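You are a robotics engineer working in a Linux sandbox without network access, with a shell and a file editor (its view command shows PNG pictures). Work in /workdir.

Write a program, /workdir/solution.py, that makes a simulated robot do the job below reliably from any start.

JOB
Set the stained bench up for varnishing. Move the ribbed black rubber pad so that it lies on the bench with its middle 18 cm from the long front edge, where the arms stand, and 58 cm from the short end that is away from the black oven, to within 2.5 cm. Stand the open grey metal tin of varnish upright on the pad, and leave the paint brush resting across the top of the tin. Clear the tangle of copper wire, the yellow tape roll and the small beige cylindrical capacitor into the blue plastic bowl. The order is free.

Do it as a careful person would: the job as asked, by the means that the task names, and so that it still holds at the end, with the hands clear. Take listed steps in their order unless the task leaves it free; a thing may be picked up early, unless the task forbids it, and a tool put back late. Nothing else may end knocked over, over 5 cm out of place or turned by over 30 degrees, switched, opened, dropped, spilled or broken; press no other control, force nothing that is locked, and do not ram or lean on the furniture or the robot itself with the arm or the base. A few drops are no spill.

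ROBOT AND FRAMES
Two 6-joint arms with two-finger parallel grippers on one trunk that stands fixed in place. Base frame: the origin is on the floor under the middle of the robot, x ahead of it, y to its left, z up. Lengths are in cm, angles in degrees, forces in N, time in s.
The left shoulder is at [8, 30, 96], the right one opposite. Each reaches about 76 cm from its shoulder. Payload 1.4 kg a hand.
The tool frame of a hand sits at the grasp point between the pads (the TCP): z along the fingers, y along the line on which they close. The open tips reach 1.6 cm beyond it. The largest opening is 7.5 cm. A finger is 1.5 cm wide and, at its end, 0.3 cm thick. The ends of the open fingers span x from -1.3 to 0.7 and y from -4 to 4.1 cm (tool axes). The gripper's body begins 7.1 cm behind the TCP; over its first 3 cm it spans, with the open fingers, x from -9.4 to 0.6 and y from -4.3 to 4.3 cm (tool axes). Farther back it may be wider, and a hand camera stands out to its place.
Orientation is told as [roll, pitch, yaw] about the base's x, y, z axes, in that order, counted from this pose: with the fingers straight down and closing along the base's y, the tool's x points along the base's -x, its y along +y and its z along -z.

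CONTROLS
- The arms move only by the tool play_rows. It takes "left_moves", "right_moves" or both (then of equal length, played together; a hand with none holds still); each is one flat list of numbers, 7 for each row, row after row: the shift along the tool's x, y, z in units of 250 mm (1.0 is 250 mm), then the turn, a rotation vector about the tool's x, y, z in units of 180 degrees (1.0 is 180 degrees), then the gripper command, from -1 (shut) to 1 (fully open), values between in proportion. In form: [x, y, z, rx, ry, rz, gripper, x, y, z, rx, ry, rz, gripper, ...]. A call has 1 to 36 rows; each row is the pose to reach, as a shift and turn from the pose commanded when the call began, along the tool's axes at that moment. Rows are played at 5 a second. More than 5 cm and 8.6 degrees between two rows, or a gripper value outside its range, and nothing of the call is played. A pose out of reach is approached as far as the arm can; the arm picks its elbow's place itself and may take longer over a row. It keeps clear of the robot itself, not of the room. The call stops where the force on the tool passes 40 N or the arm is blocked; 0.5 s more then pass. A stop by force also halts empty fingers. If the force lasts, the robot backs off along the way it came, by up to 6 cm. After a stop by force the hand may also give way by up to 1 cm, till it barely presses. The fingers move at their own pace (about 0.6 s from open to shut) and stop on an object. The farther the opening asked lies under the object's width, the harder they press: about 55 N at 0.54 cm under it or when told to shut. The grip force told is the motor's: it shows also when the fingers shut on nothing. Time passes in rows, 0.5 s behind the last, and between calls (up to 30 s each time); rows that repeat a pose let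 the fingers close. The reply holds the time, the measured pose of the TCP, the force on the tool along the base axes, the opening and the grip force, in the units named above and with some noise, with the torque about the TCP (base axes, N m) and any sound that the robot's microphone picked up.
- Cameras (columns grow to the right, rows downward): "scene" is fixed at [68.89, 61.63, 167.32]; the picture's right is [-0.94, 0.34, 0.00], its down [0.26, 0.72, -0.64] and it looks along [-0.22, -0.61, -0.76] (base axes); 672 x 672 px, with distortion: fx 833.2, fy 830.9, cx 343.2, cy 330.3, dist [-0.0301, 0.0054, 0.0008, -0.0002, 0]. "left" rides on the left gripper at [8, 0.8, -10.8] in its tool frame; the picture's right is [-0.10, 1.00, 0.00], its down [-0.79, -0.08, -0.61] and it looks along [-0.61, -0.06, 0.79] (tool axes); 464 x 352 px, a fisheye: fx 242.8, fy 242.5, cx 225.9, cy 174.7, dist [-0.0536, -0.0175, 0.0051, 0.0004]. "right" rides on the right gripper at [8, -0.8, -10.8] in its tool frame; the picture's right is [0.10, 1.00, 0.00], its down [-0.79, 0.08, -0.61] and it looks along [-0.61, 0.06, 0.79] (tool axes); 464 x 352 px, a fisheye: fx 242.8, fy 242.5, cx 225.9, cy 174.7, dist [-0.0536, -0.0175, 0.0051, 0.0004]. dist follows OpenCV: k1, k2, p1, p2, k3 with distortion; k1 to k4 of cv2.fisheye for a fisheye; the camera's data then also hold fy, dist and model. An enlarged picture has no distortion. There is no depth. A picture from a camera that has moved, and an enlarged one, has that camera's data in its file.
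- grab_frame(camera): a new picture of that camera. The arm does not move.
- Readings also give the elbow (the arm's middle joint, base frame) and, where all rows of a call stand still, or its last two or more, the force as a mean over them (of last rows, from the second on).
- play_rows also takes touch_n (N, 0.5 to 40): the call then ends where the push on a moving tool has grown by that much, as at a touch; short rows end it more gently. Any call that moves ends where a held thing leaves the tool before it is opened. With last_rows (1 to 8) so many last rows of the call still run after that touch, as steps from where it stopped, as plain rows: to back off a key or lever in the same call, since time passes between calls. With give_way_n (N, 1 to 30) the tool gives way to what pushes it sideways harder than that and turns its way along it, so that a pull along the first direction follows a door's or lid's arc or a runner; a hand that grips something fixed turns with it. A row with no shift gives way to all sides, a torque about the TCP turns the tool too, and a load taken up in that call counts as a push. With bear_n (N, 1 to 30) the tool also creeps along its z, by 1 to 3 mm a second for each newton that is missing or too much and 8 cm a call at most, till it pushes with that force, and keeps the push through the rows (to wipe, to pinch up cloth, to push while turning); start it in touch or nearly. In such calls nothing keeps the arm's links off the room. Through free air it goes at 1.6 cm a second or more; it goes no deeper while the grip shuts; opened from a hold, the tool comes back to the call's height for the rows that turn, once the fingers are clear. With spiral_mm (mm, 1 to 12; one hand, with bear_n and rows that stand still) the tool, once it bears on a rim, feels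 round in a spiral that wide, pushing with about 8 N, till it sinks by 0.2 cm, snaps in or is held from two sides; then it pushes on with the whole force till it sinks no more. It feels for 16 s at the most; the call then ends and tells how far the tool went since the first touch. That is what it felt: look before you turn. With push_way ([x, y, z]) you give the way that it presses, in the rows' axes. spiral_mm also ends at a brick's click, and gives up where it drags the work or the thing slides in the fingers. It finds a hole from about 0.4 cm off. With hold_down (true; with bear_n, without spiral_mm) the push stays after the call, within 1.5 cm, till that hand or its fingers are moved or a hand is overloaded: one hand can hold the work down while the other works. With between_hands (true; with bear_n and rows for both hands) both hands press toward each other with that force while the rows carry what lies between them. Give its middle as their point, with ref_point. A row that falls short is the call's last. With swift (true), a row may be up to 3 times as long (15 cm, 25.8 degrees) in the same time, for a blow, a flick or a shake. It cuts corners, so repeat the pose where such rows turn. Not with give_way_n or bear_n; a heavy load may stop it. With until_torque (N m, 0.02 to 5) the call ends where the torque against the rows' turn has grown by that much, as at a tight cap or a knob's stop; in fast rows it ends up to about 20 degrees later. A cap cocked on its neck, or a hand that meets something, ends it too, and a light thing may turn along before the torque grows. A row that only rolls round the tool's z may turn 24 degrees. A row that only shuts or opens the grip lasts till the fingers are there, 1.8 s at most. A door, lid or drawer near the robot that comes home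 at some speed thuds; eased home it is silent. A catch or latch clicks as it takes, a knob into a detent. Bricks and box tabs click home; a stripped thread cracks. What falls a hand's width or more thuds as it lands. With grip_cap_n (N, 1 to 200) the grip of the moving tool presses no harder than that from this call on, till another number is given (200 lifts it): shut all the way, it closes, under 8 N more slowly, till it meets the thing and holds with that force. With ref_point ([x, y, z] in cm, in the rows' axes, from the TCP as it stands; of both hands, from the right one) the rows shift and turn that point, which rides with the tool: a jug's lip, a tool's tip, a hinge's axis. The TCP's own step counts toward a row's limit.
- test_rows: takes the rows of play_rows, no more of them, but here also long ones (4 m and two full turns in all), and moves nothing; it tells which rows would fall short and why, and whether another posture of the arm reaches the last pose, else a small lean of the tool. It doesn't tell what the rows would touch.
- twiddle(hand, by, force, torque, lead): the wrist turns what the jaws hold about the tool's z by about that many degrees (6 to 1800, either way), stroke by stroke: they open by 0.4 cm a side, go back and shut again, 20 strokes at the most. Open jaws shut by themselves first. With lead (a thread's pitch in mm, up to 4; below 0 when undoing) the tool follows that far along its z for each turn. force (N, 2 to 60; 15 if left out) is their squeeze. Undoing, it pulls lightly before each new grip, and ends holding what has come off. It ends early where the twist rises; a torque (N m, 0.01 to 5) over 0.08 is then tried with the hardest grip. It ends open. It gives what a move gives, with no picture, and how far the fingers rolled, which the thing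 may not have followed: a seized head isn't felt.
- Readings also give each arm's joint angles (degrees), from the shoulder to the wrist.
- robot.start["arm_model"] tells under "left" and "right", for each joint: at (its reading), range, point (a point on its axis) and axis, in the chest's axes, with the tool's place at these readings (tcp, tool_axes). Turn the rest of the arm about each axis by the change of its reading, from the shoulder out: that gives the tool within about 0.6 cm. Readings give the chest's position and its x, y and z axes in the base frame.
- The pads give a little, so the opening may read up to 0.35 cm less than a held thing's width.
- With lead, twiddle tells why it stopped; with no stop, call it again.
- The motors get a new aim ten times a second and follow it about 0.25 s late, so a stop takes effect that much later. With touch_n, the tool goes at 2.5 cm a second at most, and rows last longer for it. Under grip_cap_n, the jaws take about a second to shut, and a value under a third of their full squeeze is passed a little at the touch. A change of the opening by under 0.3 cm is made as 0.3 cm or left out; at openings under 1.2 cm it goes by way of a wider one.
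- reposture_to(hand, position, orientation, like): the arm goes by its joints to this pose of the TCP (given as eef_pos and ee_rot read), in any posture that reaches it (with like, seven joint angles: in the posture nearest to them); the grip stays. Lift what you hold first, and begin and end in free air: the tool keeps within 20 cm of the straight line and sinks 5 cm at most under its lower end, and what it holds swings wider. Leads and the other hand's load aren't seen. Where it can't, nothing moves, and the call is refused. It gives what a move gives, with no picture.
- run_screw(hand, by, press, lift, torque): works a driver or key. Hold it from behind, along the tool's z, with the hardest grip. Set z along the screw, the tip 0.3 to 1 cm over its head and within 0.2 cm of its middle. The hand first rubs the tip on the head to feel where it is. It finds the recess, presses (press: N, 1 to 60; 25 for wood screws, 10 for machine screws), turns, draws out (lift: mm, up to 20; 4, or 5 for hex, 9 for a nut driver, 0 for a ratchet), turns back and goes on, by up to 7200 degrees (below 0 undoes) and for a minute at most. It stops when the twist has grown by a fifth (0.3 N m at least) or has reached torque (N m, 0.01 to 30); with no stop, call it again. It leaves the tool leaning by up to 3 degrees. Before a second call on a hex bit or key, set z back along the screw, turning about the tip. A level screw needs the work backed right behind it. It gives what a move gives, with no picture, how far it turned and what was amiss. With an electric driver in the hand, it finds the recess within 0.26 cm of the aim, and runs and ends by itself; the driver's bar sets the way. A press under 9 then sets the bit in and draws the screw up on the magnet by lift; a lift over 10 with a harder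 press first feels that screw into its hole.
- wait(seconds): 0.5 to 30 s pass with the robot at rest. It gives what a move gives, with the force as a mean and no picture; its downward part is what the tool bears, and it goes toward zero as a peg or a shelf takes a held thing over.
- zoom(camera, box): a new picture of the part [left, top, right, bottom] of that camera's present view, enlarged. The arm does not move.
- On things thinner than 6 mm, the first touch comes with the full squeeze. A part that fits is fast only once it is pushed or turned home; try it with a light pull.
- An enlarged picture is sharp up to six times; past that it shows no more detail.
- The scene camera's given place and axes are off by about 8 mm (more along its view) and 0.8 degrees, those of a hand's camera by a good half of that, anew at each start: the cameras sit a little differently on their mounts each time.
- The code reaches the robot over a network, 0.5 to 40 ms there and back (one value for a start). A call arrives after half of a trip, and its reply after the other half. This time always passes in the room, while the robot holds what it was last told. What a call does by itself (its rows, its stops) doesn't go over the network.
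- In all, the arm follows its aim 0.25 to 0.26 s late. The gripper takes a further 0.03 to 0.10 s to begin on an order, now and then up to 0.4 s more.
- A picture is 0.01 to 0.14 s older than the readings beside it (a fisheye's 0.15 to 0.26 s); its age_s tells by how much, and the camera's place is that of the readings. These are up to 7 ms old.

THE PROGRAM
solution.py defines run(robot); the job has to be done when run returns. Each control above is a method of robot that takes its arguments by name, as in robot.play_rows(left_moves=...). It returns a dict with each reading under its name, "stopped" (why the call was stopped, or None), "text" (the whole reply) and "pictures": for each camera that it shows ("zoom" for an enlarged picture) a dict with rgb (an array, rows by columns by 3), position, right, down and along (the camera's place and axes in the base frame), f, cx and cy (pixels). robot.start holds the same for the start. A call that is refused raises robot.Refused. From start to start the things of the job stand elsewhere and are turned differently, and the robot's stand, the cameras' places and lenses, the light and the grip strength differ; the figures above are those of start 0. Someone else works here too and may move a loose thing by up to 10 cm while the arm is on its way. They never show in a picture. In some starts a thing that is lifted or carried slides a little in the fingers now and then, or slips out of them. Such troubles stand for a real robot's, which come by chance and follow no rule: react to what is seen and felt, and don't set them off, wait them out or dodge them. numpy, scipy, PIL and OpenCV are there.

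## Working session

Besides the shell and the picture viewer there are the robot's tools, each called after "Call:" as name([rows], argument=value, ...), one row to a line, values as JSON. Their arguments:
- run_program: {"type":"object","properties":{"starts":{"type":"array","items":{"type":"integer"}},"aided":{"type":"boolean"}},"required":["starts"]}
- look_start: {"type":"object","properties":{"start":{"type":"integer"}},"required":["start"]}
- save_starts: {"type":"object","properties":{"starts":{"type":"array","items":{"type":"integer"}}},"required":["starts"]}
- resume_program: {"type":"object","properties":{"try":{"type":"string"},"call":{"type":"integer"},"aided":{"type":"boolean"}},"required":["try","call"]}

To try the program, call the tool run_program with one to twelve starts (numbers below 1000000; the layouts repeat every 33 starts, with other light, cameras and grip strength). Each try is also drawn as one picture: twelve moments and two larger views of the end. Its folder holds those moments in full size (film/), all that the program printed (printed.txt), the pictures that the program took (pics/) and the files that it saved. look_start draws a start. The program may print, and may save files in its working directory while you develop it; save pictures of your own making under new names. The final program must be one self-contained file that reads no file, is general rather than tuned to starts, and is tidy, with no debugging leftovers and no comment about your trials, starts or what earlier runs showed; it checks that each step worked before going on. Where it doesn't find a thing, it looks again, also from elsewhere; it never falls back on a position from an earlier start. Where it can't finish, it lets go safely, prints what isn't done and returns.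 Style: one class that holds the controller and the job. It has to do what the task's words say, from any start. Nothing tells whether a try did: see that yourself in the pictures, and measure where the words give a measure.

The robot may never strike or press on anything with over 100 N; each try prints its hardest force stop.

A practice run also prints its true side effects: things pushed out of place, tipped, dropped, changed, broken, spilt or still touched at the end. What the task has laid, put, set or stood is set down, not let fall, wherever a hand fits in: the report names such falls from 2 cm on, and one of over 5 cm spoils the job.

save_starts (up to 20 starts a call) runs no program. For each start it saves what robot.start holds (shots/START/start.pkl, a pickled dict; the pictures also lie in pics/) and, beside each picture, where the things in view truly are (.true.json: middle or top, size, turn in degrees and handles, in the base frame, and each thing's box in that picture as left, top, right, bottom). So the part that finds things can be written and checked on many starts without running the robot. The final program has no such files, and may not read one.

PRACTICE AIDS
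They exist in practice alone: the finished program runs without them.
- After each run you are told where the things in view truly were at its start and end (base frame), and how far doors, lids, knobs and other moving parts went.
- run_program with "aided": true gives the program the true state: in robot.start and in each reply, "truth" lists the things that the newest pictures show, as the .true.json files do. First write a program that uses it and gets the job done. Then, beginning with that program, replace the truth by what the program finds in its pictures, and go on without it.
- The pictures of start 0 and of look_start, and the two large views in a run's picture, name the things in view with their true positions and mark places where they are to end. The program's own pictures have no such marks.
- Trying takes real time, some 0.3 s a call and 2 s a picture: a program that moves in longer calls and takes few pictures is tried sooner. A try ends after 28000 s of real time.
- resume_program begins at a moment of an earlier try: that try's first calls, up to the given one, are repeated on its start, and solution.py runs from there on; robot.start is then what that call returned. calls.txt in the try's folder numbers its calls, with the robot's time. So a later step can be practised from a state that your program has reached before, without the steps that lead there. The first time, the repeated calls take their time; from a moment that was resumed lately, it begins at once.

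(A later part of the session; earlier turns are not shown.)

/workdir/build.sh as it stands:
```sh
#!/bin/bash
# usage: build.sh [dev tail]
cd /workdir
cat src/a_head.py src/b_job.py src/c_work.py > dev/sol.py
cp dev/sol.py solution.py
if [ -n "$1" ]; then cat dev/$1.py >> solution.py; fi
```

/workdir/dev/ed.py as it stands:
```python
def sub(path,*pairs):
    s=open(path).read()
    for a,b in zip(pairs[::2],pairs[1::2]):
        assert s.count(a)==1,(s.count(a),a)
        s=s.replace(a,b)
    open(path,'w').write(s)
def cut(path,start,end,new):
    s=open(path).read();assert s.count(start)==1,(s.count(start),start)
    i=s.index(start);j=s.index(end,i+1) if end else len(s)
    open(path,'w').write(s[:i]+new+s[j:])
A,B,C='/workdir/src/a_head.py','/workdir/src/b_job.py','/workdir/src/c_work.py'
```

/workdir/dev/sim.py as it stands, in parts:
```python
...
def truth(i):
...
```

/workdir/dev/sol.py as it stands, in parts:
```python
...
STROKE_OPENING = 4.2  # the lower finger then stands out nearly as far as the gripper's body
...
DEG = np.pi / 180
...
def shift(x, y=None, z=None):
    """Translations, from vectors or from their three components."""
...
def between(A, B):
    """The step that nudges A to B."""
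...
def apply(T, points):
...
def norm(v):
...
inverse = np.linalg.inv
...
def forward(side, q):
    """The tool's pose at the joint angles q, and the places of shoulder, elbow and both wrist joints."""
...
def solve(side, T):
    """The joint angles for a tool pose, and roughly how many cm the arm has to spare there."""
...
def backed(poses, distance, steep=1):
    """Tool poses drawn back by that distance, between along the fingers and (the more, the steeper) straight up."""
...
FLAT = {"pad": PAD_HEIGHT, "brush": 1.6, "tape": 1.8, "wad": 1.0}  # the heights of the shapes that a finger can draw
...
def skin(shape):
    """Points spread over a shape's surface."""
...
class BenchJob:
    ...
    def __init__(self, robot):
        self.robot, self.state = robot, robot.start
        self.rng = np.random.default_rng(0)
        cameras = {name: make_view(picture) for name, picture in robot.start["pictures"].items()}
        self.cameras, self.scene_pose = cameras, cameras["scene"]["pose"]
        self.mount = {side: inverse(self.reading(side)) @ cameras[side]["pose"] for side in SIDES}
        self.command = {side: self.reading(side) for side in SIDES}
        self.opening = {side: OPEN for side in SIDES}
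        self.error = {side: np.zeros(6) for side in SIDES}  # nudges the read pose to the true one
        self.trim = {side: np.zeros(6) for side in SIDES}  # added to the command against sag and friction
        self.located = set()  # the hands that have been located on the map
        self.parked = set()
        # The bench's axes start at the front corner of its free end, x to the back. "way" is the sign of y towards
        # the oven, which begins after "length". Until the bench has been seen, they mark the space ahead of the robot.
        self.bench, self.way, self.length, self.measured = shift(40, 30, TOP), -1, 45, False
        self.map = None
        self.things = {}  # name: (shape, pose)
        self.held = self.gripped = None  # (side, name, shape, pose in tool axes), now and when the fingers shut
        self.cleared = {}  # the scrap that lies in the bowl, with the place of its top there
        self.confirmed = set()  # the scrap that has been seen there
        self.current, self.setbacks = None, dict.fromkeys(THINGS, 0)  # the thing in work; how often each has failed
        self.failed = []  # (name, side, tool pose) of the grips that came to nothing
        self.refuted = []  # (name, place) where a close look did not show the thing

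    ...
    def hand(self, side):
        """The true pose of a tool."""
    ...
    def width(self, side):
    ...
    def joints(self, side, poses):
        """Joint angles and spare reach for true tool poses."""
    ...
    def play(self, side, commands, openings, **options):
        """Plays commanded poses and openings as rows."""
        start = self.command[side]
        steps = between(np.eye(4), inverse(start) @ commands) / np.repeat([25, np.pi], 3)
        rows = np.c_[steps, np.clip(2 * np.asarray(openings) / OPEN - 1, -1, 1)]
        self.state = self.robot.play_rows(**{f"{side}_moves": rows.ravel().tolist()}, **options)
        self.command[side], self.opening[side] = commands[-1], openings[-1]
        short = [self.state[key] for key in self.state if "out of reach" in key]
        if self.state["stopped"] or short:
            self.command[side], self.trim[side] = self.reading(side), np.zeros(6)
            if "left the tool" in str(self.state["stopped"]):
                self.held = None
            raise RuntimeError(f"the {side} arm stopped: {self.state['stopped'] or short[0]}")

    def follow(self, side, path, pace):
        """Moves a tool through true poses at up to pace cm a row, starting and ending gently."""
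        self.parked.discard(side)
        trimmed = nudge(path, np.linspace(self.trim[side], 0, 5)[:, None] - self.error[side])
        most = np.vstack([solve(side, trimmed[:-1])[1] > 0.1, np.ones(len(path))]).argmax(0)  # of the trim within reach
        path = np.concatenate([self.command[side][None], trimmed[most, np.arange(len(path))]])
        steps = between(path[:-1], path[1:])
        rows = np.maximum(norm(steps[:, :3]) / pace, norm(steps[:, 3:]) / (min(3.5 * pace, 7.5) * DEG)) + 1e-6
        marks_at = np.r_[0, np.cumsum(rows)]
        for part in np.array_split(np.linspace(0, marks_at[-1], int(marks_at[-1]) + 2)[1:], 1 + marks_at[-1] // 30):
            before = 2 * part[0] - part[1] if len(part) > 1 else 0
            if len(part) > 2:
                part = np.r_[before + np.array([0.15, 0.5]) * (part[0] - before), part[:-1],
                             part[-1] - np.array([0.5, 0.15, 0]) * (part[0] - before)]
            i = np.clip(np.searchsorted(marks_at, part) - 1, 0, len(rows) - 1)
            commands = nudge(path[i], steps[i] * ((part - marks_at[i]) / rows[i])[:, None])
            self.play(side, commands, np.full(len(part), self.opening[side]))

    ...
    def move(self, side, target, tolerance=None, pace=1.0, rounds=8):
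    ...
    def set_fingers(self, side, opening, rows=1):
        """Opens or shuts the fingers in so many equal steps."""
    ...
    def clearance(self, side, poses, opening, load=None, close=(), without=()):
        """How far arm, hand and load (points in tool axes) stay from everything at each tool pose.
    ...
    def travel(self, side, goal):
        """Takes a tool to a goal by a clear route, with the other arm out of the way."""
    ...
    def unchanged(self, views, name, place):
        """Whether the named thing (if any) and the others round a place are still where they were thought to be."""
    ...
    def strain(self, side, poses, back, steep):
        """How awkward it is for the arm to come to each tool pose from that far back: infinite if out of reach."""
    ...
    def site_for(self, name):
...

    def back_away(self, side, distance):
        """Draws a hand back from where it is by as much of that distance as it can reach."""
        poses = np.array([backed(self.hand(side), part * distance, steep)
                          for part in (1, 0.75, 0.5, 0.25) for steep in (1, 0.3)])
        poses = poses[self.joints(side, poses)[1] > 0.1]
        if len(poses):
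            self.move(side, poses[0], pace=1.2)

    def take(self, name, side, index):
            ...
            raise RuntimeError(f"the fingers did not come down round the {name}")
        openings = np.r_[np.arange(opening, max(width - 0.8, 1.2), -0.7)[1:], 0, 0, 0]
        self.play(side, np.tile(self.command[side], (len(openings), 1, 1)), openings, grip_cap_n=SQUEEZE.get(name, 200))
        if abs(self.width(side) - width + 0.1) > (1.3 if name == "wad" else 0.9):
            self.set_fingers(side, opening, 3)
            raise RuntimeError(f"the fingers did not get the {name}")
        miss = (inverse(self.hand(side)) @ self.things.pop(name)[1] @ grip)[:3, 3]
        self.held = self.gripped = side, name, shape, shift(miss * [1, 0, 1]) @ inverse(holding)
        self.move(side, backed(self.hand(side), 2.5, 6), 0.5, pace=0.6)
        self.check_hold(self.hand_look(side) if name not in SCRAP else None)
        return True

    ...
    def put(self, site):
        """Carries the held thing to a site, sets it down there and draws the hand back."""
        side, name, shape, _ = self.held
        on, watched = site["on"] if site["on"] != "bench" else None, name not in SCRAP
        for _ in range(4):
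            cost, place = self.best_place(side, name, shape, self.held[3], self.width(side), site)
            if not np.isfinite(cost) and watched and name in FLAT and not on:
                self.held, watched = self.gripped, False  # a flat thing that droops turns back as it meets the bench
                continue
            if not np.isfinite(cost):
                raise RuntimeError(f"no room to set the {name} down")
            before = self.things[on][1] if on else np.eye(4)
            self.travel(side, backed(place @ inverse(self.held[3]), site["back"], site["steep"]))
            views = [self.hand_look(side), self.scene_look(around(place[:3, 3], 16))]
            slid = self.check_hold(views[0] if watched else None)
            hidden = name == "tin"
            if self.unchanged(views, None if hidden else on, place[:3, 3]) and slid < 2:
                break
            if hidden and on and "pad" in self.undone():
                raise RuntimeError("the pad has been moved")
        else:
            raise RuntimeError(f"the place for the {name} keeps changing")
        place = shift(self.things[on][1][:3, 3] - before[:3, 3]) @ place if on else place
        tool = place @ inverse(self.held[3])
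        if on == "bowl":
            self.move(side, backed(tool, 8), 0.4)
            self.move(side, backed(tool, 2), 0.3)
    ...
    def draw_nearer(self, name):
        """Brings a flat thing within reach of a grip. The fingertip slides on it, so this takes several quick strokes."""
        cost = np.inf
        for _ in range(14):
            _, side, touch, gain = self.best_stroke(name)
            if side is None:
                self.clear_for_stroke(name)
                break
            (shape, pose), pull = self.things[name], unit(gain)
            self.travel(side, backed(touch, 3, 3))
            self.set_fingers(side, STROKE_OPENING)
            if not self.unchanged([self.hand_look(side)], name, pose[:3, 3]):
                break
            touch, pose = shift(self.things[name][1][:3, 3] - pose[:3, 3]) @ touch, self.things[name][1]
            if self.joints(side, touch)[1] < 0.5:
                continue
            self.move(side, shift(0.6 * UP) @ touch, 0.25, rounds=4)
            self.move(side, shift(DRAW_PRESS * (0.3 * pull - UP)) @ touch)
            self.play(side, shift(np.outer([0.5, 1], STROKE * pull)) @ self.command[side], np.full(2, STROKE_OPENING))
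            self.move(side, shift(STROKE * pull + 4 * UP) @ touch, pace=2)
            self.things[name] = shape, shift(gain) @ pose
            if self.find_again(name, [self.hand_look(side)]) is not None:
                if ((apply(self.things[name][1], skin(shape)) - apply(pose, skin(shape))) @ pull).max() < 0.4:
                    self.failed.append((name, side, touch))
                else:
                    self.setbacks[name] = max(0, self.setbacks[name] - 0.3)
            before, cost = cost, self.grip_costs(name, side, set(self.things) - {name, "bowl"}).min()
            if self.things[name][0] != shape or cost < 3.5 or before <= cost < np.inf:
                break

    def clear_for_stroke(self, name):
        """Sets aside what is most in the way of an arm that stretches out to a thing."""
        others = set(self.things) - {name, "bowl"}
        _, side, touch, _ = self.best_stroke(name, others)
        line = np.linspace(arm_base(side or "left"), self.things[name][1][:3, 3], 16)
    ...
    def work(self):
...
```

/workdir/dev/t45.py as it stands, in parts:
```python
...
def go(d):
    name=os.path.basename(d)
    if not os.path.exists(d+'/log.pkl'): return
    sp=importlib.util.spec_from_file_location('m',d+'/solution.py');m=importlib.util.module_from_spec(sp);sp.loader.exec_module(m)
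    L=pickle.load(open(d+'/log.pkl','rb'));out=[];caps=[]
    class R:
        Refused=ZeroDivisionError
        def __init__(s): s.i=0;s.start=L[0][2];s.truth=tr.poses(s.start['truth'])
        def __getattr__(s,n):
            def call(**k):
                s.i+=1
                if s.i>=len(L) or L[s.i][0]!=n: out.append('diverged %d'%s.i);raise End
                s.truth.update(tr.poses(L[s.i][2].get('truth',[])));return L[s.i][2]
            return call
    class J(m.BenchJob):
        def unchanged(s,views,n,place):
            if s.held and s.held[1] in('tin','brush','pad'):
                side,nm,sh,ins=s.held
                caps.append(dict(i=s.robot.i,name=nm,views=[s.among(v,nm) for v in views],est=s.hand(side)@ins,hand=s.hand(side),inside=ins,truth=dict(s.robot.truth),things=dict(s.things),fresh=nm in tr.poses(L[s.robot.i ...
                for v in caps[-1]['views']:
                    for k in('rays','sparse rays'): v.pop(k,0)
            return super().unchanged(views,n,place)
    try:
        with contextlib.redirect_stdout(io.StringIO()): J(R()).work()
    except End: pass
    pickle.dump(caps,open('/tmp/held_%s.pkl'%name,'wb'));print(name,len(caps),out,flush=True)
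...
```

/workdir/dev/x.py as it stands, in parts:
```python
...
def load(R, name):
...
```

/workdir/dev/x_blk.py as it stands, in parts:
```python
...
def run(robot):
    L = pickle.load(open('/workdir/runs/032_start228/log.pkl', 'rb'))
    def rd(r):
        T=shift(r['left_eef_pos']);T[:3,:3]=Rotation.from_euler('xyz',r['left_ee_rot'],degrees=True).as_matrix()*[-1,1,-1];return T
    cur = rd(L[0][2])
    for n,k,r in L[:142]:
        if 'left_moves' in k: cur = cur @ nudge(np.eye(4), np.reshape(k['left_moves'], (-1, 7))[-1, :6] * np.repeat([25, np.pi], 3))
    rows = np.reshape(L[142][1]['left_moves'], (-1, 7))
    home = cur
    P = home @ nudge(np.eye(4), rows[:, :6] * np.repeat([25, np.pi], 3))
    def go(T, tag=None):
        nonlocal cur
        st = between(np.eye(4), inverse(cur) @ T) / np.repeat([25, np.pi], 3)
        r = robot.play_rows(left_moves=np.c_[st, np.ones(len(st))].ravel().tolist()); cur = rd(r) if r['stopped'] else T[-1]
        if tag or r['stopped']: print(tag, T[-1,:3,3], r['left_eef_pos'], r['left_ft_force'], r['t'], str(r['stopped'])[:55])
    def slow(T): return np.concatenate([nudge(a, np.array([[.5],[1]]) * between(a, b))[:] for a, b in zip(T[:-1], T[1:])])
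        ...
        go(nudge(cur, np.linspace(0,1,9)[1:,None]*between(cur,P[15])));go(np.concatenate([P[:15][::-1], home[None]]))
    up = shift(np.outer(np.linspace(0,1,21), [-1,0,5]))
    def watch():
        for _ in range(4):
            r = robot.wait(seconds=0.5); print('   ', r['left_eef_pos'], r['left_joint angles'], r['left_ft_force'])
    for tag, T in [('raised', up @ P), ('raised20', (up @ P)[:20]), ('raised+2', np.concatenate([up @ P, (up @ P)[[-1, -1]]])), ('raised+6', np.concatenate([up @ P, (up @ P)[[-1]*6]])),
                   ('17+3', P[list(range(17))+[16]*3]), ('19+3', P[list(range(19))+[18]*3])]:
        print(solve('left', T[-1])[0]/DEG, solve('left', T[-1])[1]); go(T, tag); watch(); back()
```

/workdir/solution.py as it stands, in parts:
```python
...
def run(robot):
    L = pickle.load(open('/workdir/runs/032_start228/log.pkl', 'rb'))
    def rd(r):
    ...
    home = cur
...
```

Call:
resume_program(try="032_start228", call=141)

```text
start 228: the program crashed; ended at 318 s after 21 calls; force stops 0; side effects: none; picture: runs/035_start228/film.png
truly, at the start (base frame, cm): copper wire wad middle [51.8, 4.7, 90.5], turned 110.0 degrees; canopy blue top [62.1, -11.2, 90.4], turned -171.0 degrees; yellow tape roll middle [37.8, 10.1, 90.9], turned 38.0 degrees; spent capacitor middle [38.0, 16.4, 92.7], turned 16.0 degrees; rubber pad middle [81.1, 10.3, 90.7], turned 180.0 degrees; varnishing bench top top [67.3, -5.0, 90.0], turned -90.0 degrees; varnish tin middle [57.3, 22.0, 93.7], turned -71.0 degrees; paint brush middle [57.1, 44.5, 90.9], turned -125.0 degrees; left varnishing bench drawer middle [54.6, 27.9, 77.8], slid to 0.0 (shut 0.0, open 41.5); right varnishing bench drawer middle [54.6, -37.9, 77.8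], slid to 0.0 (shut 0.0, open 41.5); cotton rag middle [51.7, 55.2, 90.1], its own corners [[63.0, 46.3, 90.1], [60.8, 65.9, 90.1], [41.1, 63.8, 90.1], [43.3, 44.2, 90.1]], 100% lying open; blue fan canopy middle [62.1, -11.2, 94.0], turned -171.0 degrees; drying oven door middle [53.8, -47.1, 114.4], turned to -0.0 degrees (shut 0.0, open 88.0)
truly, at the end (base frame, cm): copper wire wad middle [65.5, -10.1, 90.9], turned 124.0 degrees; canopy blue top [61.9, -11.2, 90.4], turned -172.0 degrees; yellow tape roll middle [65.0, -12.0, 92.0], turned -19.0 degrees; spent capacitor middle [60.1, -11.3, 91.8], turned 55.0 degrees; rubber pad middle [81.1, 10.3, 90.7], turned 180.0 degrees; varnishing bench top top [67.3, -5.0, 90.0], turned -90.0 degrees; varnish tin middle [57.3, 22.0, 93.7], turned -71.0 degrees; paint brush middle [57.1, 44.5, 90.9], turned -125.0 degrees; blue fan canopy middle [61.9, -11.2, 94.0], turned -172.0 degrees; left varnishing bench drawer middle [54.6, 27.9, 77.8], slid to 0.0 (shut 0.0, open 41.5); cotton rag middle [51.7, 55.2, 90.1], its own corners [[63.0, 46.3, 90.1], [60.8, 65.9, 90.1], [41.1, 63.8, 90.1], [43.3, 44.2, 90.1]], 100% lying open
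truly, parts that move: left varnishing bench drawer slides from 0 (shut) to 415 (open) mm: 0 at the start, 0 to 0 on the way, 0 at the end; right varnishing bench drawer slides from 0 (shut) to 415 (open) mm: 0 at the start, 0 to 0 on the way, 0 at the end; drying oven door turns from 0 (shut) to 88 (open) degrees: -0 at the start, -0 to -0 on the way, -0 at the end
.7, -3.0, 1.0]
    [76.1, 11.89, 99.02] [16.3, 66.0, 0.0, 28.3, 25.3, 82.7, -92.6] [10.9, -3.4, -0.2]
    [76.1, 11.89, 99.02] [16.3, 65.9, 0.0, 28.3, 25.3, 82.7, -92.6] [9.7, -3.5, 1.5]
[-16.1  62.7  31.8  22.5   7.5  92.7] 0.6373657606159071
raised20 [ 76.   12.1 101.2] [75.83, 12.03, 103.17] [13.3, -4.3, 3.5] 295.2 None
    [75.92, 12.12, 103.33] [16.1, 60.4, 0.0, 33.5, 20.7, 82.7, -92.7] [10.8, -3.2, 3.1]
    [75.92, 12.12, 103.35] [16.1, 60.4, 0.0, 33.5, 20.7, 82.7, -92.7] [8.6, -2.4, 2.3]
    [75.88, 12.14, 102.97] [16.1, 60.4, 0.0, 34.0, 20.6, 82.7, -92.7] [8.6, -1.8, 2.5]
    [75.88, 12.14, 102.97] [16.1, 60.4, 0.0, 34.0, 20.6, 82.7, -92.7] [8.6, -1.5, 2.1]
[-16.1  63.8  30.6  22.1   7.5  92.7] 0.5587912990668968
raised+2 [ 76.3  12.  100.9] [76.28, 11.83, 101.93] [11.4, -3.7, 1.9] 310.8 stopped in row 23 (left hand): the arm was blocked; the
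    [76.26, 11.83, 101.85] [16.2, 63.6, 0.0, 29.7, 22.6, 82.6, -92.6] [10.4, -2.8, 1.5]
    [76.21, 11.87, 101.48] [16.2, 63.6, 0.0, 30.2, 22.6, 82.6, -92.6] [10.3, -3.2, 1.1]
    [76.2, 11.87, 101.47] [16.2, 63.5, 0.0, 30.2, 22.6, 82.6, -92.6] [10.2, -3.0, 2.4]
    [76.2, 11.87, 101.47] [16.2, 63.5, 0.0, 30.2, 22.6, 82.6, -92.6] [10.2, -3.4, 1.0]
None [ 68.7  14.4 105.5] [68.38, 14.34, 102.85] [-8.4, 2.0, -4.3] 317.5 stopped in row 8 (left hand): the arm was blocked; the 
Traceback (most recent call last):
  File "solution.py", line 1840, in run
    print(solve('left', T[-1])[0]/DEG, solve('left', T[-1])[1]); go(T, tag); watch(); back()
                                                                                      ~~~~^^
  File "solution.py", line 1833, in back
    go(nudge(cur, np.linspace(0,1,9)[1:,None]*between(cur,P[15])));go(np.concatenate([P[:15][::-1], home[None]]))
                                                                   ~~^^^^^^^^^^^^^^^^^^^^^^^^^^^^^^^^^^^^^^^^^^^^
  File "solution.py", line 1829, in go
    r = robot.play_rows(left_moves=np.c_[st, np.ones(len(st))].ravel().tolist()); cur = rd(r) if r['stopped'] else T[-1]
Refused: row 1 steps farther than a row can; nothing moved
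```

```bash
cd /workdir/dev; python3 - <<'EOF'
s=open('x_blk.py').read()
i=s.index("    up = shift")
s=s[:i]+'''    up = shift(np.outer(np.linspace(0,1,21), [-1,0,5]))
    Q = up @ P
    go(Q[:10])
    qa = solve('left', Q[9])[0]; print(qa/DEG)
    def leg(qb, n, prof, tag):
        q0 = solve('left', cur)[0]; t = np.linspace(0, 1, n + 1)[1:]
        t = (1 - np.cos(np.pi * t)) / 2 if prof == 'cos' else t
        T = forward('left', q0 + t[:, None] * (qb - q0))[0]
        go(T, '%s %s %d' % (tag, prof, n))
    for qb in (solve('left', Q[20])[0], solve('left', Q[17])[0]):
        print(qb/DEG, solve('left', forward('left', qb)[0])[1])
        for n, prof in ((20, 'cos'), (28, 'cos'), (36, 'cos'), (24, 'lin'), (36, 'lin')):
            leg(qb, n, prof, 'out'); leg(qa, n, prof, 'in ')
'''
s=s.replace("r['left_ft_force'], r['t'], str(r['stopped'])[:55]","r['left_ft_force'], r['t'], str(r['stopped'])[:18]").replace("print(tag, T[-1,:3,3], r['left_eef_pos']","print(tag, r['left_eef_pos']-T[-1,:3,3]")
open('x_blk.py','w').write(s)
EOF
cd ..; ./build.sh x_blk
```

```text
(no output)
```

Call:
resume_program(try="032_start228", call=141)

```text
start 228: the program ran to its end; ended at 405 s after 21 calls; force stops 0; side effects: none; picture: runs/036_start228/film.png
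truly, at the start (base frame, cm): copper wire wad middle [51.8, 4.7, 90.5], turned 110.0 degrees; canopy blue top [62.1, -11.2, 90.4], turned -171.0 degrees; yellow tape roll middle [37.8, 10.1, 90.9], turned 38.0 degrees; spent capacitor middle [38.0, 16.4, 92.7], turned 16.0 degrees; rubber pad middle [81.1, 10.3, 90.7], turned 180.0 degrees; varnishing bench top top [67.3, -5.0, 90.0], turned -90.0 degrees; varnish tin middle [57.3, 22.0, 93.7], turned -71.0 degrees; paint brush middle [57.1, 44.5, 90.9], turned -125.0 degrees; left varnishing bench drawer middle [54.6, 27.9, 77.8], slid to 0.0 (shut 0.0, open 41.5); right varnishing bench drawer middle [54.6, -37.9, 77.8], slid to 0.0 (shut 0.0, open 41.5); cotton rag middle [51.7, 55.2, 90.1], its own corners [[63.0, 46.3, 90.1], [60.8, 65.9, 90.1], [41.1, 63.8, 90.1], [43.3, 44.2, 90.1]], 100% lying open; blue fan canopy middle [62.1, -11.2, 94.0], turned -171.0 degrees; drying oven door middle [53.8, -47.1, 114.4], turned to -0.0 degrees (shut 0.0, open 88.0)
truly, at the end (base frame, cm): copper wire wad middle [65.5, -10.1, 90.9], turned 124.0 degrees; canopy blue top [61.9, -11.2, 90.4], turned -172.0 degrees; yellow tape roll middle [65.0, -12.0, 92.0], turned -19.0 degrees; spent capacitor middle [60.1, -11.3, 91.8], turned 55.0 degrees; rubber pad middle [81.1, 10.3, 90.7], turned 180.0 degrees; varnishing bench top top [67.3, -5.0, 90.0], turned -90.0 degrees; varnish tin middle [57.3, 22.0, 93.7], turned -71.0 degrees; paint brush middle [57.1, 44.5, 90.9], turned -125.0 degrees; left varnishing bench drawer middle [54.6, 27.9, 77.8], slid to 0.0 (shut 0.0, open 41.5); cotton rag middle [51.7, 55.2, 90.1], its own corners [[63.0, 46.3, 90.1], [60.8, 65.9, 90.1], [41.1, 63.8, 90.1], [43.3, 44.2, 90.1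]], 100% lying open
truly, parts that move: left varnishing bench drawer slides from 0 (shut) to 415 (open) mm: 0 at the start, 0 to 0 on the way, 0 at the end; right varnishing bench drawer slides from 0 (shut) to 415 (open) mm: 0 at the start, 0 to 0 on the way, 0 at the end; drying oven door turns from 0 (shut) to 88 (open) degrees: -0 at the start, -0 to -0 on the way, -0 at the end
[-8.6  1.7 75.8 61.9  7.1 86.2]
[-16.1  63.8  30.6  22.1   7.5  92.7] 0.5587912990668968
out cos 20 [0.3 0.4 2.1] [8.0, -2.3, 1.3] 283.5 stopped in row 20 
in  cos 20 [ 0.1 -0.2 -0.8] [-5.2, 0.8, -7.2] 288.1 None
out cos 28 [-0.2  0.3  0.4] [5.6, -1.3, 1.4] 294.3 None
in  cos 28 [ 0.2 -0.3 -0.7] [-1.5, -1.3, -5.3] 300.4 None
out cos 36 [-0.2  0.3  0.6] [4.4, 0.0, 3.0] 308.1 None
in  cos 36 [ 0.3 -0.1 -0.2] [1.6, -0.5, -1.2] 315.9 None
out lin 24 [-0.5  0.5 -0.6] [-8.9, 2.7, -1.3] 321.2 None
in  lin 24 [ 0.5 -0.3  0.1] [4.3, -1.5, 4.2] 326.5 None
out lin 36 [-0.1  0.2  1.1] [-0.9, 0.8, 1.6] 334.2 None
in  lin 36 [ 0.4 -0.2 -0.1] [3.8, -0.7, 3.0] 342.0 None
[-16.1  57.1  34.4  28.1   7.6  92.7] 0.8327002625861581
out cos 20 [-0.2  0.4  0.9] [4.7, -0.6, 3.9] 346.5 None
in  cos 20 [ 0.3 -0.2 -1.2] [-1.0, -1.0, -3.8] 351.0 None
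out cos 28 [-0.2  0.2  0.1] [4.8, -0.6, 1.0] 357.3 None
in  cos 28 [ 0.5 -0.2 -0. ] [2.9, -0.8, 2.8] 363.4 None
out cos 36 [-0.3  0.3 -0.1] [-6.9, 1.9, -1.7] 371.1 None
in  cos 36 [ 0.3 -0.2 -0.1] [2.0, -1.5, 1.3] 378.9 None
out lin 24 [-0.3  0.3  0.5] [-3.8, 0.6, 1.0] 384.3 None
in  lin 24 [ 0.5 -0.2  0.1] [5.2, -1.4, 4.6] 389.6 None
out lin 36 [-0.2  0.3  1. ] [1.2, 0.4, 3.5] 397.3 None
in  lin 36 [ 0.4 -0.2  0. ] [5.5, -0.6, 3.9] 405.1 None
```

```bash
cd /workdir; grep -n "Setback" -B9 -A1 runs/032_start209/out.txt | cut -c1-200; echo; grep -n "Setback" -B7 -A1 runs/032_start210/out.txt | cut -c1-200; echo; awk '/PLAN brush/&&!n{n=NR} {a[NR]=$0} END{for(i=n;i<=NR;i++) print a[i]}' runs/032_start225/out.txt | grep -v "^   [a-z]\|settle" | cut -c1-170
```

```text
43-#47 look right cam [ 41. -11. 101.] 18/19  err [0.24 0.37 0.19] [ 0.09 -3.23  5.46]
44-#47 track wad 0.06 0.46 terr [-0.41 -0.11  0.  ]
45-     settle [-0.08 -0.05 -0.15] -> [-0.08 -0.05 -0.15] 0.3 deg 0 trim [-0.03  0.06 -0.51] F [0.2, -0.4, 1.6] w 5.0
46-     settle [-0.11 -0.06 -0.33] -> [-0.09 -0.03 -0.26] 0.6 deg 5 trim [-0.51 -0.12 -1.82] F [1.4, -0.3, 6.9] w 5.0
47-     settle [0.54 0.19 1.82] -> [0.02 0.03 0.28] 0.6 deg 2 trim [0.06 0.09 0.54] F [-3.4, -2.5, -2.8] w 2.06
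48-#58 place 6.6 [65.29 -4.5  92.79] lean 49 tilt 27 low 91.9 room 0.9
49-     by things [-0.74 -2.73 -0.26]
50-#64 look right cam [ 49. -17. 104.] 0/0 NOT REGISTERED err [-0.5  -2.36 -0.07] [ 0.09 -3.23  5.46]
51-#65 track bowl 0.04 0.20 terr [-0.04 -0.79  0.  ]
52:#66 Setback: the right arm stopped: row 7 (row 7: the arm is stretched; short by 0.6 cm and 0.0 degrees)
53-#66 place 1.7 [ 48.97 -13.35  90.55] lean 22 tilt 0 low 90.3 room 2.2

58-#71 look right cam [46.  3. 99.] 17/17  err [ 0.46  0.25 -0.87] [-0.55  1.55 -1.41]
59-#71 track tape 0.04 0.37 terr [0.32 0.72 0.  ]
60-     settle [-0.13  0.09 -1.08] -> [0.03 0.08 0.07] 0.2 deg 1 trim [-0.12  0.08 -0.67] F [3.1, 2.8, 1.8] w 6.84
61-#75 look right cam [47.  5. 95.] 22/22  err [ 0.47  0.2  -0.98] [-0.44  1.56 -1.15]
62-#75 track tape 0.08 0.36 terr [0.25 0.7  0.  ]
63-     settle [ 0.04 -0.05  0.23] -> [ 0.   -0.    0.54] 0.5 deg 8 trim [ 0.02 -0.   -0.35] F [4.1, 2.1, 1.4] w 6.84
64-     settle [ 0.09 -0.06 -0.64] -> [ 0.09 -0.06 -0.64] 0.5 deg 0 trim [ 0.02 -0.   -0.35] F [-2.7, -1.9, 1.7] w 6.84
65:#87 Setback: the right arm stopped: row 6 (row 6: the arm is stretched; short by 0.7 cm and 0.0 degrees)
66-#87 place 4.6 [60.97 -9.23 90.85] lean 52 tilt 0 low 90.0 room 0.8

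#223 PLAN brush tin () 2.5 left at [2.62 0.   1.89] lean 37 q [-11.  48.  54.  38.  -4.  -9.] spare 3.2 0.4s
#227 look left cam [ 48.  22. 104.] 49/50  err [-0.58  0.27 -0.73] [-0.15  3.78 -0.44]
#227 track brush 2.92 0.29 terr [-0.7  -0.12  0.  ]
#227 PLAN brush tin () 2.2 left at [2.62 0.   1.89] lean 37 q [-13.  42.  65.  32.  -8.  -9.] spare 5.1 0.5s
#231 look left cam [ 46.  21. 102.] 47/47  err [-0.47  0.52 -0.78] [-0.02  3.88 -0.12]
#231 track brush 0.03 0.27 terr [-0.71 -0.14  0.  ]
#235 look left cam [47. 21. 99.] 58/59  err [-0.46  0.56 -0.75] [ 0.04  3.81 -0.16]
#235 track brush 0.10 0.26 terr [-0.65 -0.14  0.  ]
#246 look left cam [48. 21. 98.] 47/47  err [-0.49  0.4  -0.84] [ 0.03  3.92 -0.27]
#246 fit_held 1.6029431242622776 [-0.02 -0.03  0.92] [ 0.86 -4.66  0.85]
#246 Setback: no room to set the brush down
#246 place 0.9 [57.61 21.99 91.11] lean 32 tilt 0 low 90.3 room 2.8
#249 look left cam [ 46.  23. 100.] 41/41  err [-0.55  0.22 -0.68] [-0.21  3.81 -0.14]
#250 fit_held 0 [0. 0. 0.] [0. 0. 0.]
#263 look left cam [ 44.  24. 103.] 42/42  err [-0.56  0.38 -0.57] [-0.36  3.78  0.01]
#263 track brush 0.54 0.26 terr [-0.73 -0.17  0.  ]
#266 INSPECT
     by things [0.11 0.55 0.16]
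#280 look right cam [ 55. -23. 116.] 0/0 NOT REGISTERED err [-0.2   0.03  0.14] [-1.67 -0.15 -0.35]
#280 in bowl {'capacitor', 'wad', 'tape'}
goal err [-0.45  0.16  0.  ] length 94.5
#280 PLAN brush tin () 2.6 left at [2.62 0.   1.89] lean 37 q [-10.  34.  79.  26.  -5.  -6.] spare 8.2 0.5s
#285 look left cam [ 43.  24. 103.] 62/62  err [-0.49  0.45 -0.62] [-0.17  3.78 -0.04]
#285 track brush 0.07 0.26 terr [-0.77 -0.13  0.  ]
#289 look left cam [44. 24. 99.] 55/55  err [-0.5   0.33 -0.67] [-0.17  3.7  -0.18]
#289 track brush 0.06 0.27 terr [-0.73 -0.16  0.  ]
#299 look left cam [45. 24. 98.] 49/49  err [-0.54  0.27 -0.8 ] [-0.23  3.89 -0.32]
#299 fit_held 1.6067258500361263 [ 0.46 -0.02  1.08] [ 1.05 -2.7   0.4 ]
#299 Setback: no room to set the brush down
#299 place 0.8 [57.61 21.97 91.11] lean 34 tilt 0 low 90.3 room 3.3
#302 look left cam [ 45.  24. 101.] 58/58  err [-0.5   0.41 -0.67] [-0.24  3.73 -0.12]
#303 fit_held 0 [0. 0. 0.] [0. 0. 0.]
#320 look left cam [ 44.  24. 104.] 71/71  err [-0.54  0.42 -0.65] [-0.27  3.73 -0.05]
#320 track brush 0.35 0.26 terr [-0.76 -0.1   0.  ]
#323 INSPECT
goal err [-0.45  0.16  0.  ] length 94.5
#333 PLAN brush tin () 2.7 left at [2.62 0.   1.89] lean 37 q [-10.  34.  79.  26.  -5.  -5.] spare 8.1 0.5s
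#337 look left cam [ 43.  24. 103.] 66/66  err [-0.53  0.43 -0.65] [-0.16  3.76 -0.01]
#337 track brush 0.14 0.26 terr [-0.75 -0.1   0.  ]
#342 look left cam [45. 24. 99.] 57/57  err [-0.51  0.32 -0.68] [-0.18  3.75 -0.17]
#342 track brush 0.05 0.26 terr [-0.72 -0.09  0.  ]
#351 look left cam [46. 24. 98.] 49/49  err [-0.54  0.34 -0.82] [-0.24  3.84 -0.25]
#351 fit_held 0 [0. 0. 0.] [0. 0. 0.]
#351 place 1.7 [ 47.37  -3.01 100.01] lean 37 tilt 0 low 99.2 room 0.6
#357 look left cam [ 39.   5. 108.] 49/49  err [-0.07  0.99 -1.05] [ 2.09  3.49 -0.06]
#358 fit_held 0 [0. 0. 0.] [0. 0. 0.]
#358 track tin 0.14 0.13 terr [-0.12 -0.16  0.  ]
#368 look left cam [ 36.   6. 112.] 50/50  err [-0.08  0.96 -0.92] [ 2.14  3.22 -0.11]
#368 track brush 0.05 0.29 terr [-0.61  0.06  0.3 ]
#368 INSPECT
#379 search tin 0.14 tin [48.23 -3.38 91.4 ] 0.4s
goal err [-0.45  0.16  0.  ] length 94.5
The bench is set up for varnishing.
cpu 148 calls 380
```

```bash
cd /workdir/dev; cat > rp.py <<'EOF'
"""replay(run, n): the job object of a logged run (its own code) just before call n+1 is made; cached"""
import sys,os,pickle,importlib.util,numpy as np,io,contextlib
sys.path.insert(0,'/workdir/dev')
import tr
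np.set_printoptions(precision=2,suppress=True,linewidth=200)
class End(BaseException): pass
def replay(run,n):
    d='/workdir/runs/'+run;f='/tmp/rp_%s_%d.pkl'%(run,n)
    if not os.path.exists(f):
        sp=importlib.util.spec_from_file_location('m',d+'/solution.py');m=importlib.util.module_from_spec(sp);sp.loader.exec_module(m)
        L=pickle.load(open(d+'/log.pkl','rb'));keep={}
        class R:
            Refused=ZeroDivisionError
            def __init__(s): s.i=0;s.start=L[0][2];s.truth={}
            def __getattr__(s,k):
                def call(**a):
                    s.i+=1
                    if s.i>n: raise End
                    assert L[s.i][0]==k,s.i
                    s.truth.update({t['name']:t for t in L[s.i][2].get('truth',[])});return L[s.i][2]
                return call
        class J(m.BenchJob):
            def hand_look(s,side): s.view=super().hand_look(side);return s.view
        j=J(R())
        try:
            with contextlib.redirect_stdout(io.StringIO()): j.work()
        except End: pass
        D=dict(vars(j));D['truth']=D.pop('robot').truth;pickle.dump(D,open(f,'wb'))
    import sol
    j=object.__new__(sol.BenchJob);vars(j).update(pickle.load(open(f,'rb')));return j
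EOF
cat > t48.py <<'EOF'
from rp import *
from sol import *
J=replay('032_start225',246);side,name,shape,inside=J.held
print(J.truth['paint brush']);print('est',J.hand(side)@inside,'gripped',(J.hand(side)@J.gripped[3])[:3,3])
site=J.site_for('brush')
for ins in (inside,J.gripped[3]):
    P=site['places'](site['choices'],shape,ins)[0];T=P@inverse(ins)
    st=J.strain(side,T,site['back'],site['steep']);ok=np.isfinite(st)
    print(ok.sum(),site['choices'][ok,0]/DEG,'lean',np.arccos(-T[0,2,2])/DEG)
    for kw in (dict(load=apply(ins,skin(shape)),close=('bench','tin')),dict(close=('bench','tin')),dict(close=('bench','tin'),without=('tin',))):
        print(J.clearance(side,T[ok],min(7.5,J.width(side)+1.6),**kw))
EOF
OMP_NUM_THREADS=1 python3 t48.py
```

```text
{'name': 'paint brush', 'centre': [59.2, 19.3, 92.3], 'size': [22.0, 5.1, 1.7], 'yaw': -2.0, 'tilt': 3, 'foot_top_z': [90.9, 93.8], 'handles': [[52.8, 19.5, 91.9]]}
est [[ 1.    0.04 -0.07 59.12]
 [-0.04  1.    0.01 19.09]
 [ 0.07 -0.    1.   91.21]
 [ 0.    0.    0.    1.  ]] gripped [58.56 19.13 91.94]Traceback (most recent call last):
  File "/workdir/dev/t48.py", line 5, in <module>
    site=J.site_for('brush')
  File "/workdir/dev/sol.py", line 1457, in site_for
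    return self.level_site(name, on, lambda: self.things[on][1][:3, 3] + height * UP)
           ~~~~~~~~~~~~~~~^^^^^^^^^^^^^^^^^^^^^^^^^^^^^^^^^^^^^^^^^^^^^^^^^^^^^^^^^^^
  File "/workdir/dev/sol.py", line 1407, in level_site
    start = heading(self.things[name][1])
                    ~~~~~~~~~~~^^^^^^
KeyError: 'brush'
```

```bash
cd /workdir/dev; sed -i "s/^site=J.site_for('brush')/J.things['brush']=('brush',J.hand(side)@inside);site=J.site_for('brush');del J.things['brush']/" t48.py; OMP_NUM_THREADS=1 python3 t48.py; python3 lg.py ../runs/032_start225 238 246 | cut -c1-200
```

```text
{'name': 'paint brush', 'centre': [59.2, 19.3, 92.3], 'size': [22.0, 5.1, 1.7], 'yaw': -2.0, 'tilt': 3, 'foot_top_z': [90.9, 93.8], 'handles': [[52.8, 19.5, 91.9]]}
est [[ 1.    0.04 -0.07 59.12]
 [-0.04  1.    0.01 19.09]
 [ 0.07 -0.    1.   91.21]
 [ 0.    0.    0.    1.  ]] gripped [58.56 19.13 91.94]
0 [] lean 32.338024046018724
[]
[]
[]
9 [-55. -50. -45. -40. -35. -30. -25. -20. -15.] lean 36.99999999999999
[2.62 2.62 2.62 2.62 2.62 2.62 2.62 2.62 2.62]
[2.62 2.62 2.62 2.62 2.62 2.62 2.62 2.62 2.62]
[7.82 7.82 7.82 7.82 7.82 7.82 7.82 7.82 7.82]
238 play_rows 425.6 left n=1 [62.05, 18.63, 92.73] [0.2, -41.2, -0.9] F[2.1, -0.5, 3.4] w7.50 g0    
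239 play_rows 426.3 left n=1 [62.01, 18.55, 92.72] [0.0, -41.1, -0.9] F[-4.5, 1.1, -0.5] w7.50 g0    
240 play_rows 427.0 left n=1 [62.04, 18.68, 92.71] [0.0, -41.1, -0.8] F[2.7, -1.7, 3.1] w7.50 g0    
241 play_rows 429.4 left n=7 [62.07, 18.63, 92.71] [-0.1, -41.1, -0.8] F[0.6, -0.9, 2.8] w5.02 g56    brush->[59.5 19.2 90. ] 
242 play_rows 431.8 left n=9 [61.44, 18.81, 93.84] [0.2, -39.3, -1.1] F[-4.2, 0.8, -1.4] w4.98 g54    brush->[58.8 19.4 90.4] 
243 play_rows 432.5 left n=1 [61.64, 18.69, 94.4] [0.1, -39.9, -1.0] F[-8.5, 1.6, -3.6] w4.98 g54    brush->[59.  19.3 90.8] 
244 play_rows 433.2 left n=1 [61.83, 18.67, 94.72] [-0.1, -40.5, -0.9] F[3.4, -0.8, -1.6] w4.98 g54    brush->[59.2 19.3 90.9] 
245 wait 434.2    
246 grab_frame   left  
```

```bash
cd /workdir; cat > /tmp/e3.py <<'EOF'
import sys; sys.path.insert(0,'/workdir/dev')
from ed import *
sub(B,'''        rows = np.maximum(norm(steps[:, :3]) / pace, norm(steps[:, 3:]) / (min(3.5 * pace, 7.5) * DEG)) + 1e-6
''','''        q = solve(side, path)[0][:, :3] / DEG
        joint_pace = np.interp(np.minimum(q[:-1, 2], q[1:, 2]), [45, 80], [2.3, 9])  # a stretched arm swings easily
        rows = np.max([norm(steps[:, :3]) / pace, norm(steps[:, 3:]) / (min(3.5 * pace, 7.5) * DEG),
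                       np.abs(np.diff(q, axis=0)).max(1) / joint_pace], axis=0) / self.haste + 1e-6
''',
'''        self.located = set()  # the hands''','''        self.haste = 1.0  # the share of the usual pace; each blocked move lowers it
        self.located = set()  # the hands''',
'''            if "left the tool" in str(self.state["stopped"]):
                self.held = None
''','''            if "left the tool" in str(self.state["stopped"]):
                self.held = None
            if "blocked" in str(self.state["stopped"]):
                self.haste *= 0.75
''')
sub(C,'''    def back_away(self, side, distance):
        """Draws a hand back from where it is by as much of that distance as it can reach."""
        poses = np.array([backed(self.hand(side), part * distance, steep)
                          for part in (1, 0.75, 0.5, 0.25) for steep in (1, 0.3)])
        poses = poses[self.joints(side, poses)[1] > 0.1]
        if len(poses):
            self.move(side, poses[0], pace=1.2)
''','''    def back_away(self, side, distance, steeps=(1, 0.3), tolerance=None, pace=1.2):
        """Draws a hand back from where it is by as much of that distance as it can reach, as steeply as it can."""
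        poses = np.array([backed(self.hand(side), part * distance, steep)
                          for part in (1, 0.75, 0.5, 0.25) for steep in steeps])
        poses = poses[self.joints(side, poses)[1] > 0.2]
        if len(poses):
            self.move(side, poses[0], tolerance, pace)
''',
'''        self.move(side, backed(self.hand(side), 2.5, 6), 0.5, pace=0.6)
''','''        self.back_away(side, 2.5, (6, 2, 1), 0.5, pace=0.6)
''',
'''            if not np.isfinite(cost) and watched and name in FLAT and not on:
                self.held, watched = self.gripped, False  # a flat thing that droops turns back as it meets the bench
''','''            droop = norm(between(self.held[3], self.gripped[3])[3:])
            if not np.isfinite(cost) and watched and name in FLAT and (not on or droop < 9 * DEG):
                self.held, watched = self.gripped, False  # a flat thing that droops turns back as it is set down
''',
'''            if self.unchanged(views, None if hidden else on, place[:3, 3]) and slid < 2:
                break
''','''            in_reach = self.joints(side, place @ inverse(self.held[3]))[1] > 0.2
            if self.unchanged(views, None if hidden else on, place[:3, 3]) and slid < 2 and in_reach:
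                break
''',
'''            self.travel(side, backed(touch, 3, 3))
            self.set_fingers(side, STROKE_OPENING)
            if not self.unchanged([self.hand_look(side)], name, pose[:3, 3]):
                break
            touch, pose = shift(self.things[name][1][:3, 3] - pose[:3, 3]) @ touch, self.things[name][1]
            if self.joints(side, touch)[1] < 0.5:
                continue
''','''            self.failed.append((name, side, touch))
            self.travel(side, backed(touch, 3, 3))
            self.set_fingers(side, STROKE_OPENING)
            there = self.unchanged([self.hand_look(side)], name, pose[:3, 3])
            self.failed.pop()
            if not there:
                break
            touch, pose = shift(self.things[name][1][:3, 3] - pose[:3, 3]) @ touch, self.things[name][1]
            if self.joints(side, touch)[1] < 0.5:
                continue
''')
EOF
python3 /tmp/e3.py && ./build.sh rec && cd dev && OMP_NUM_THREADS=1 timeout 570 python3 sim.py "[30,27,12,7]"
```

```text
30  84s DRAW pad [-10.8   4.4]
27  45s 
12  68s DRAW pad [-6.8 -2.3]
 7  42s DRAW pad [-5.7  0.7]
```

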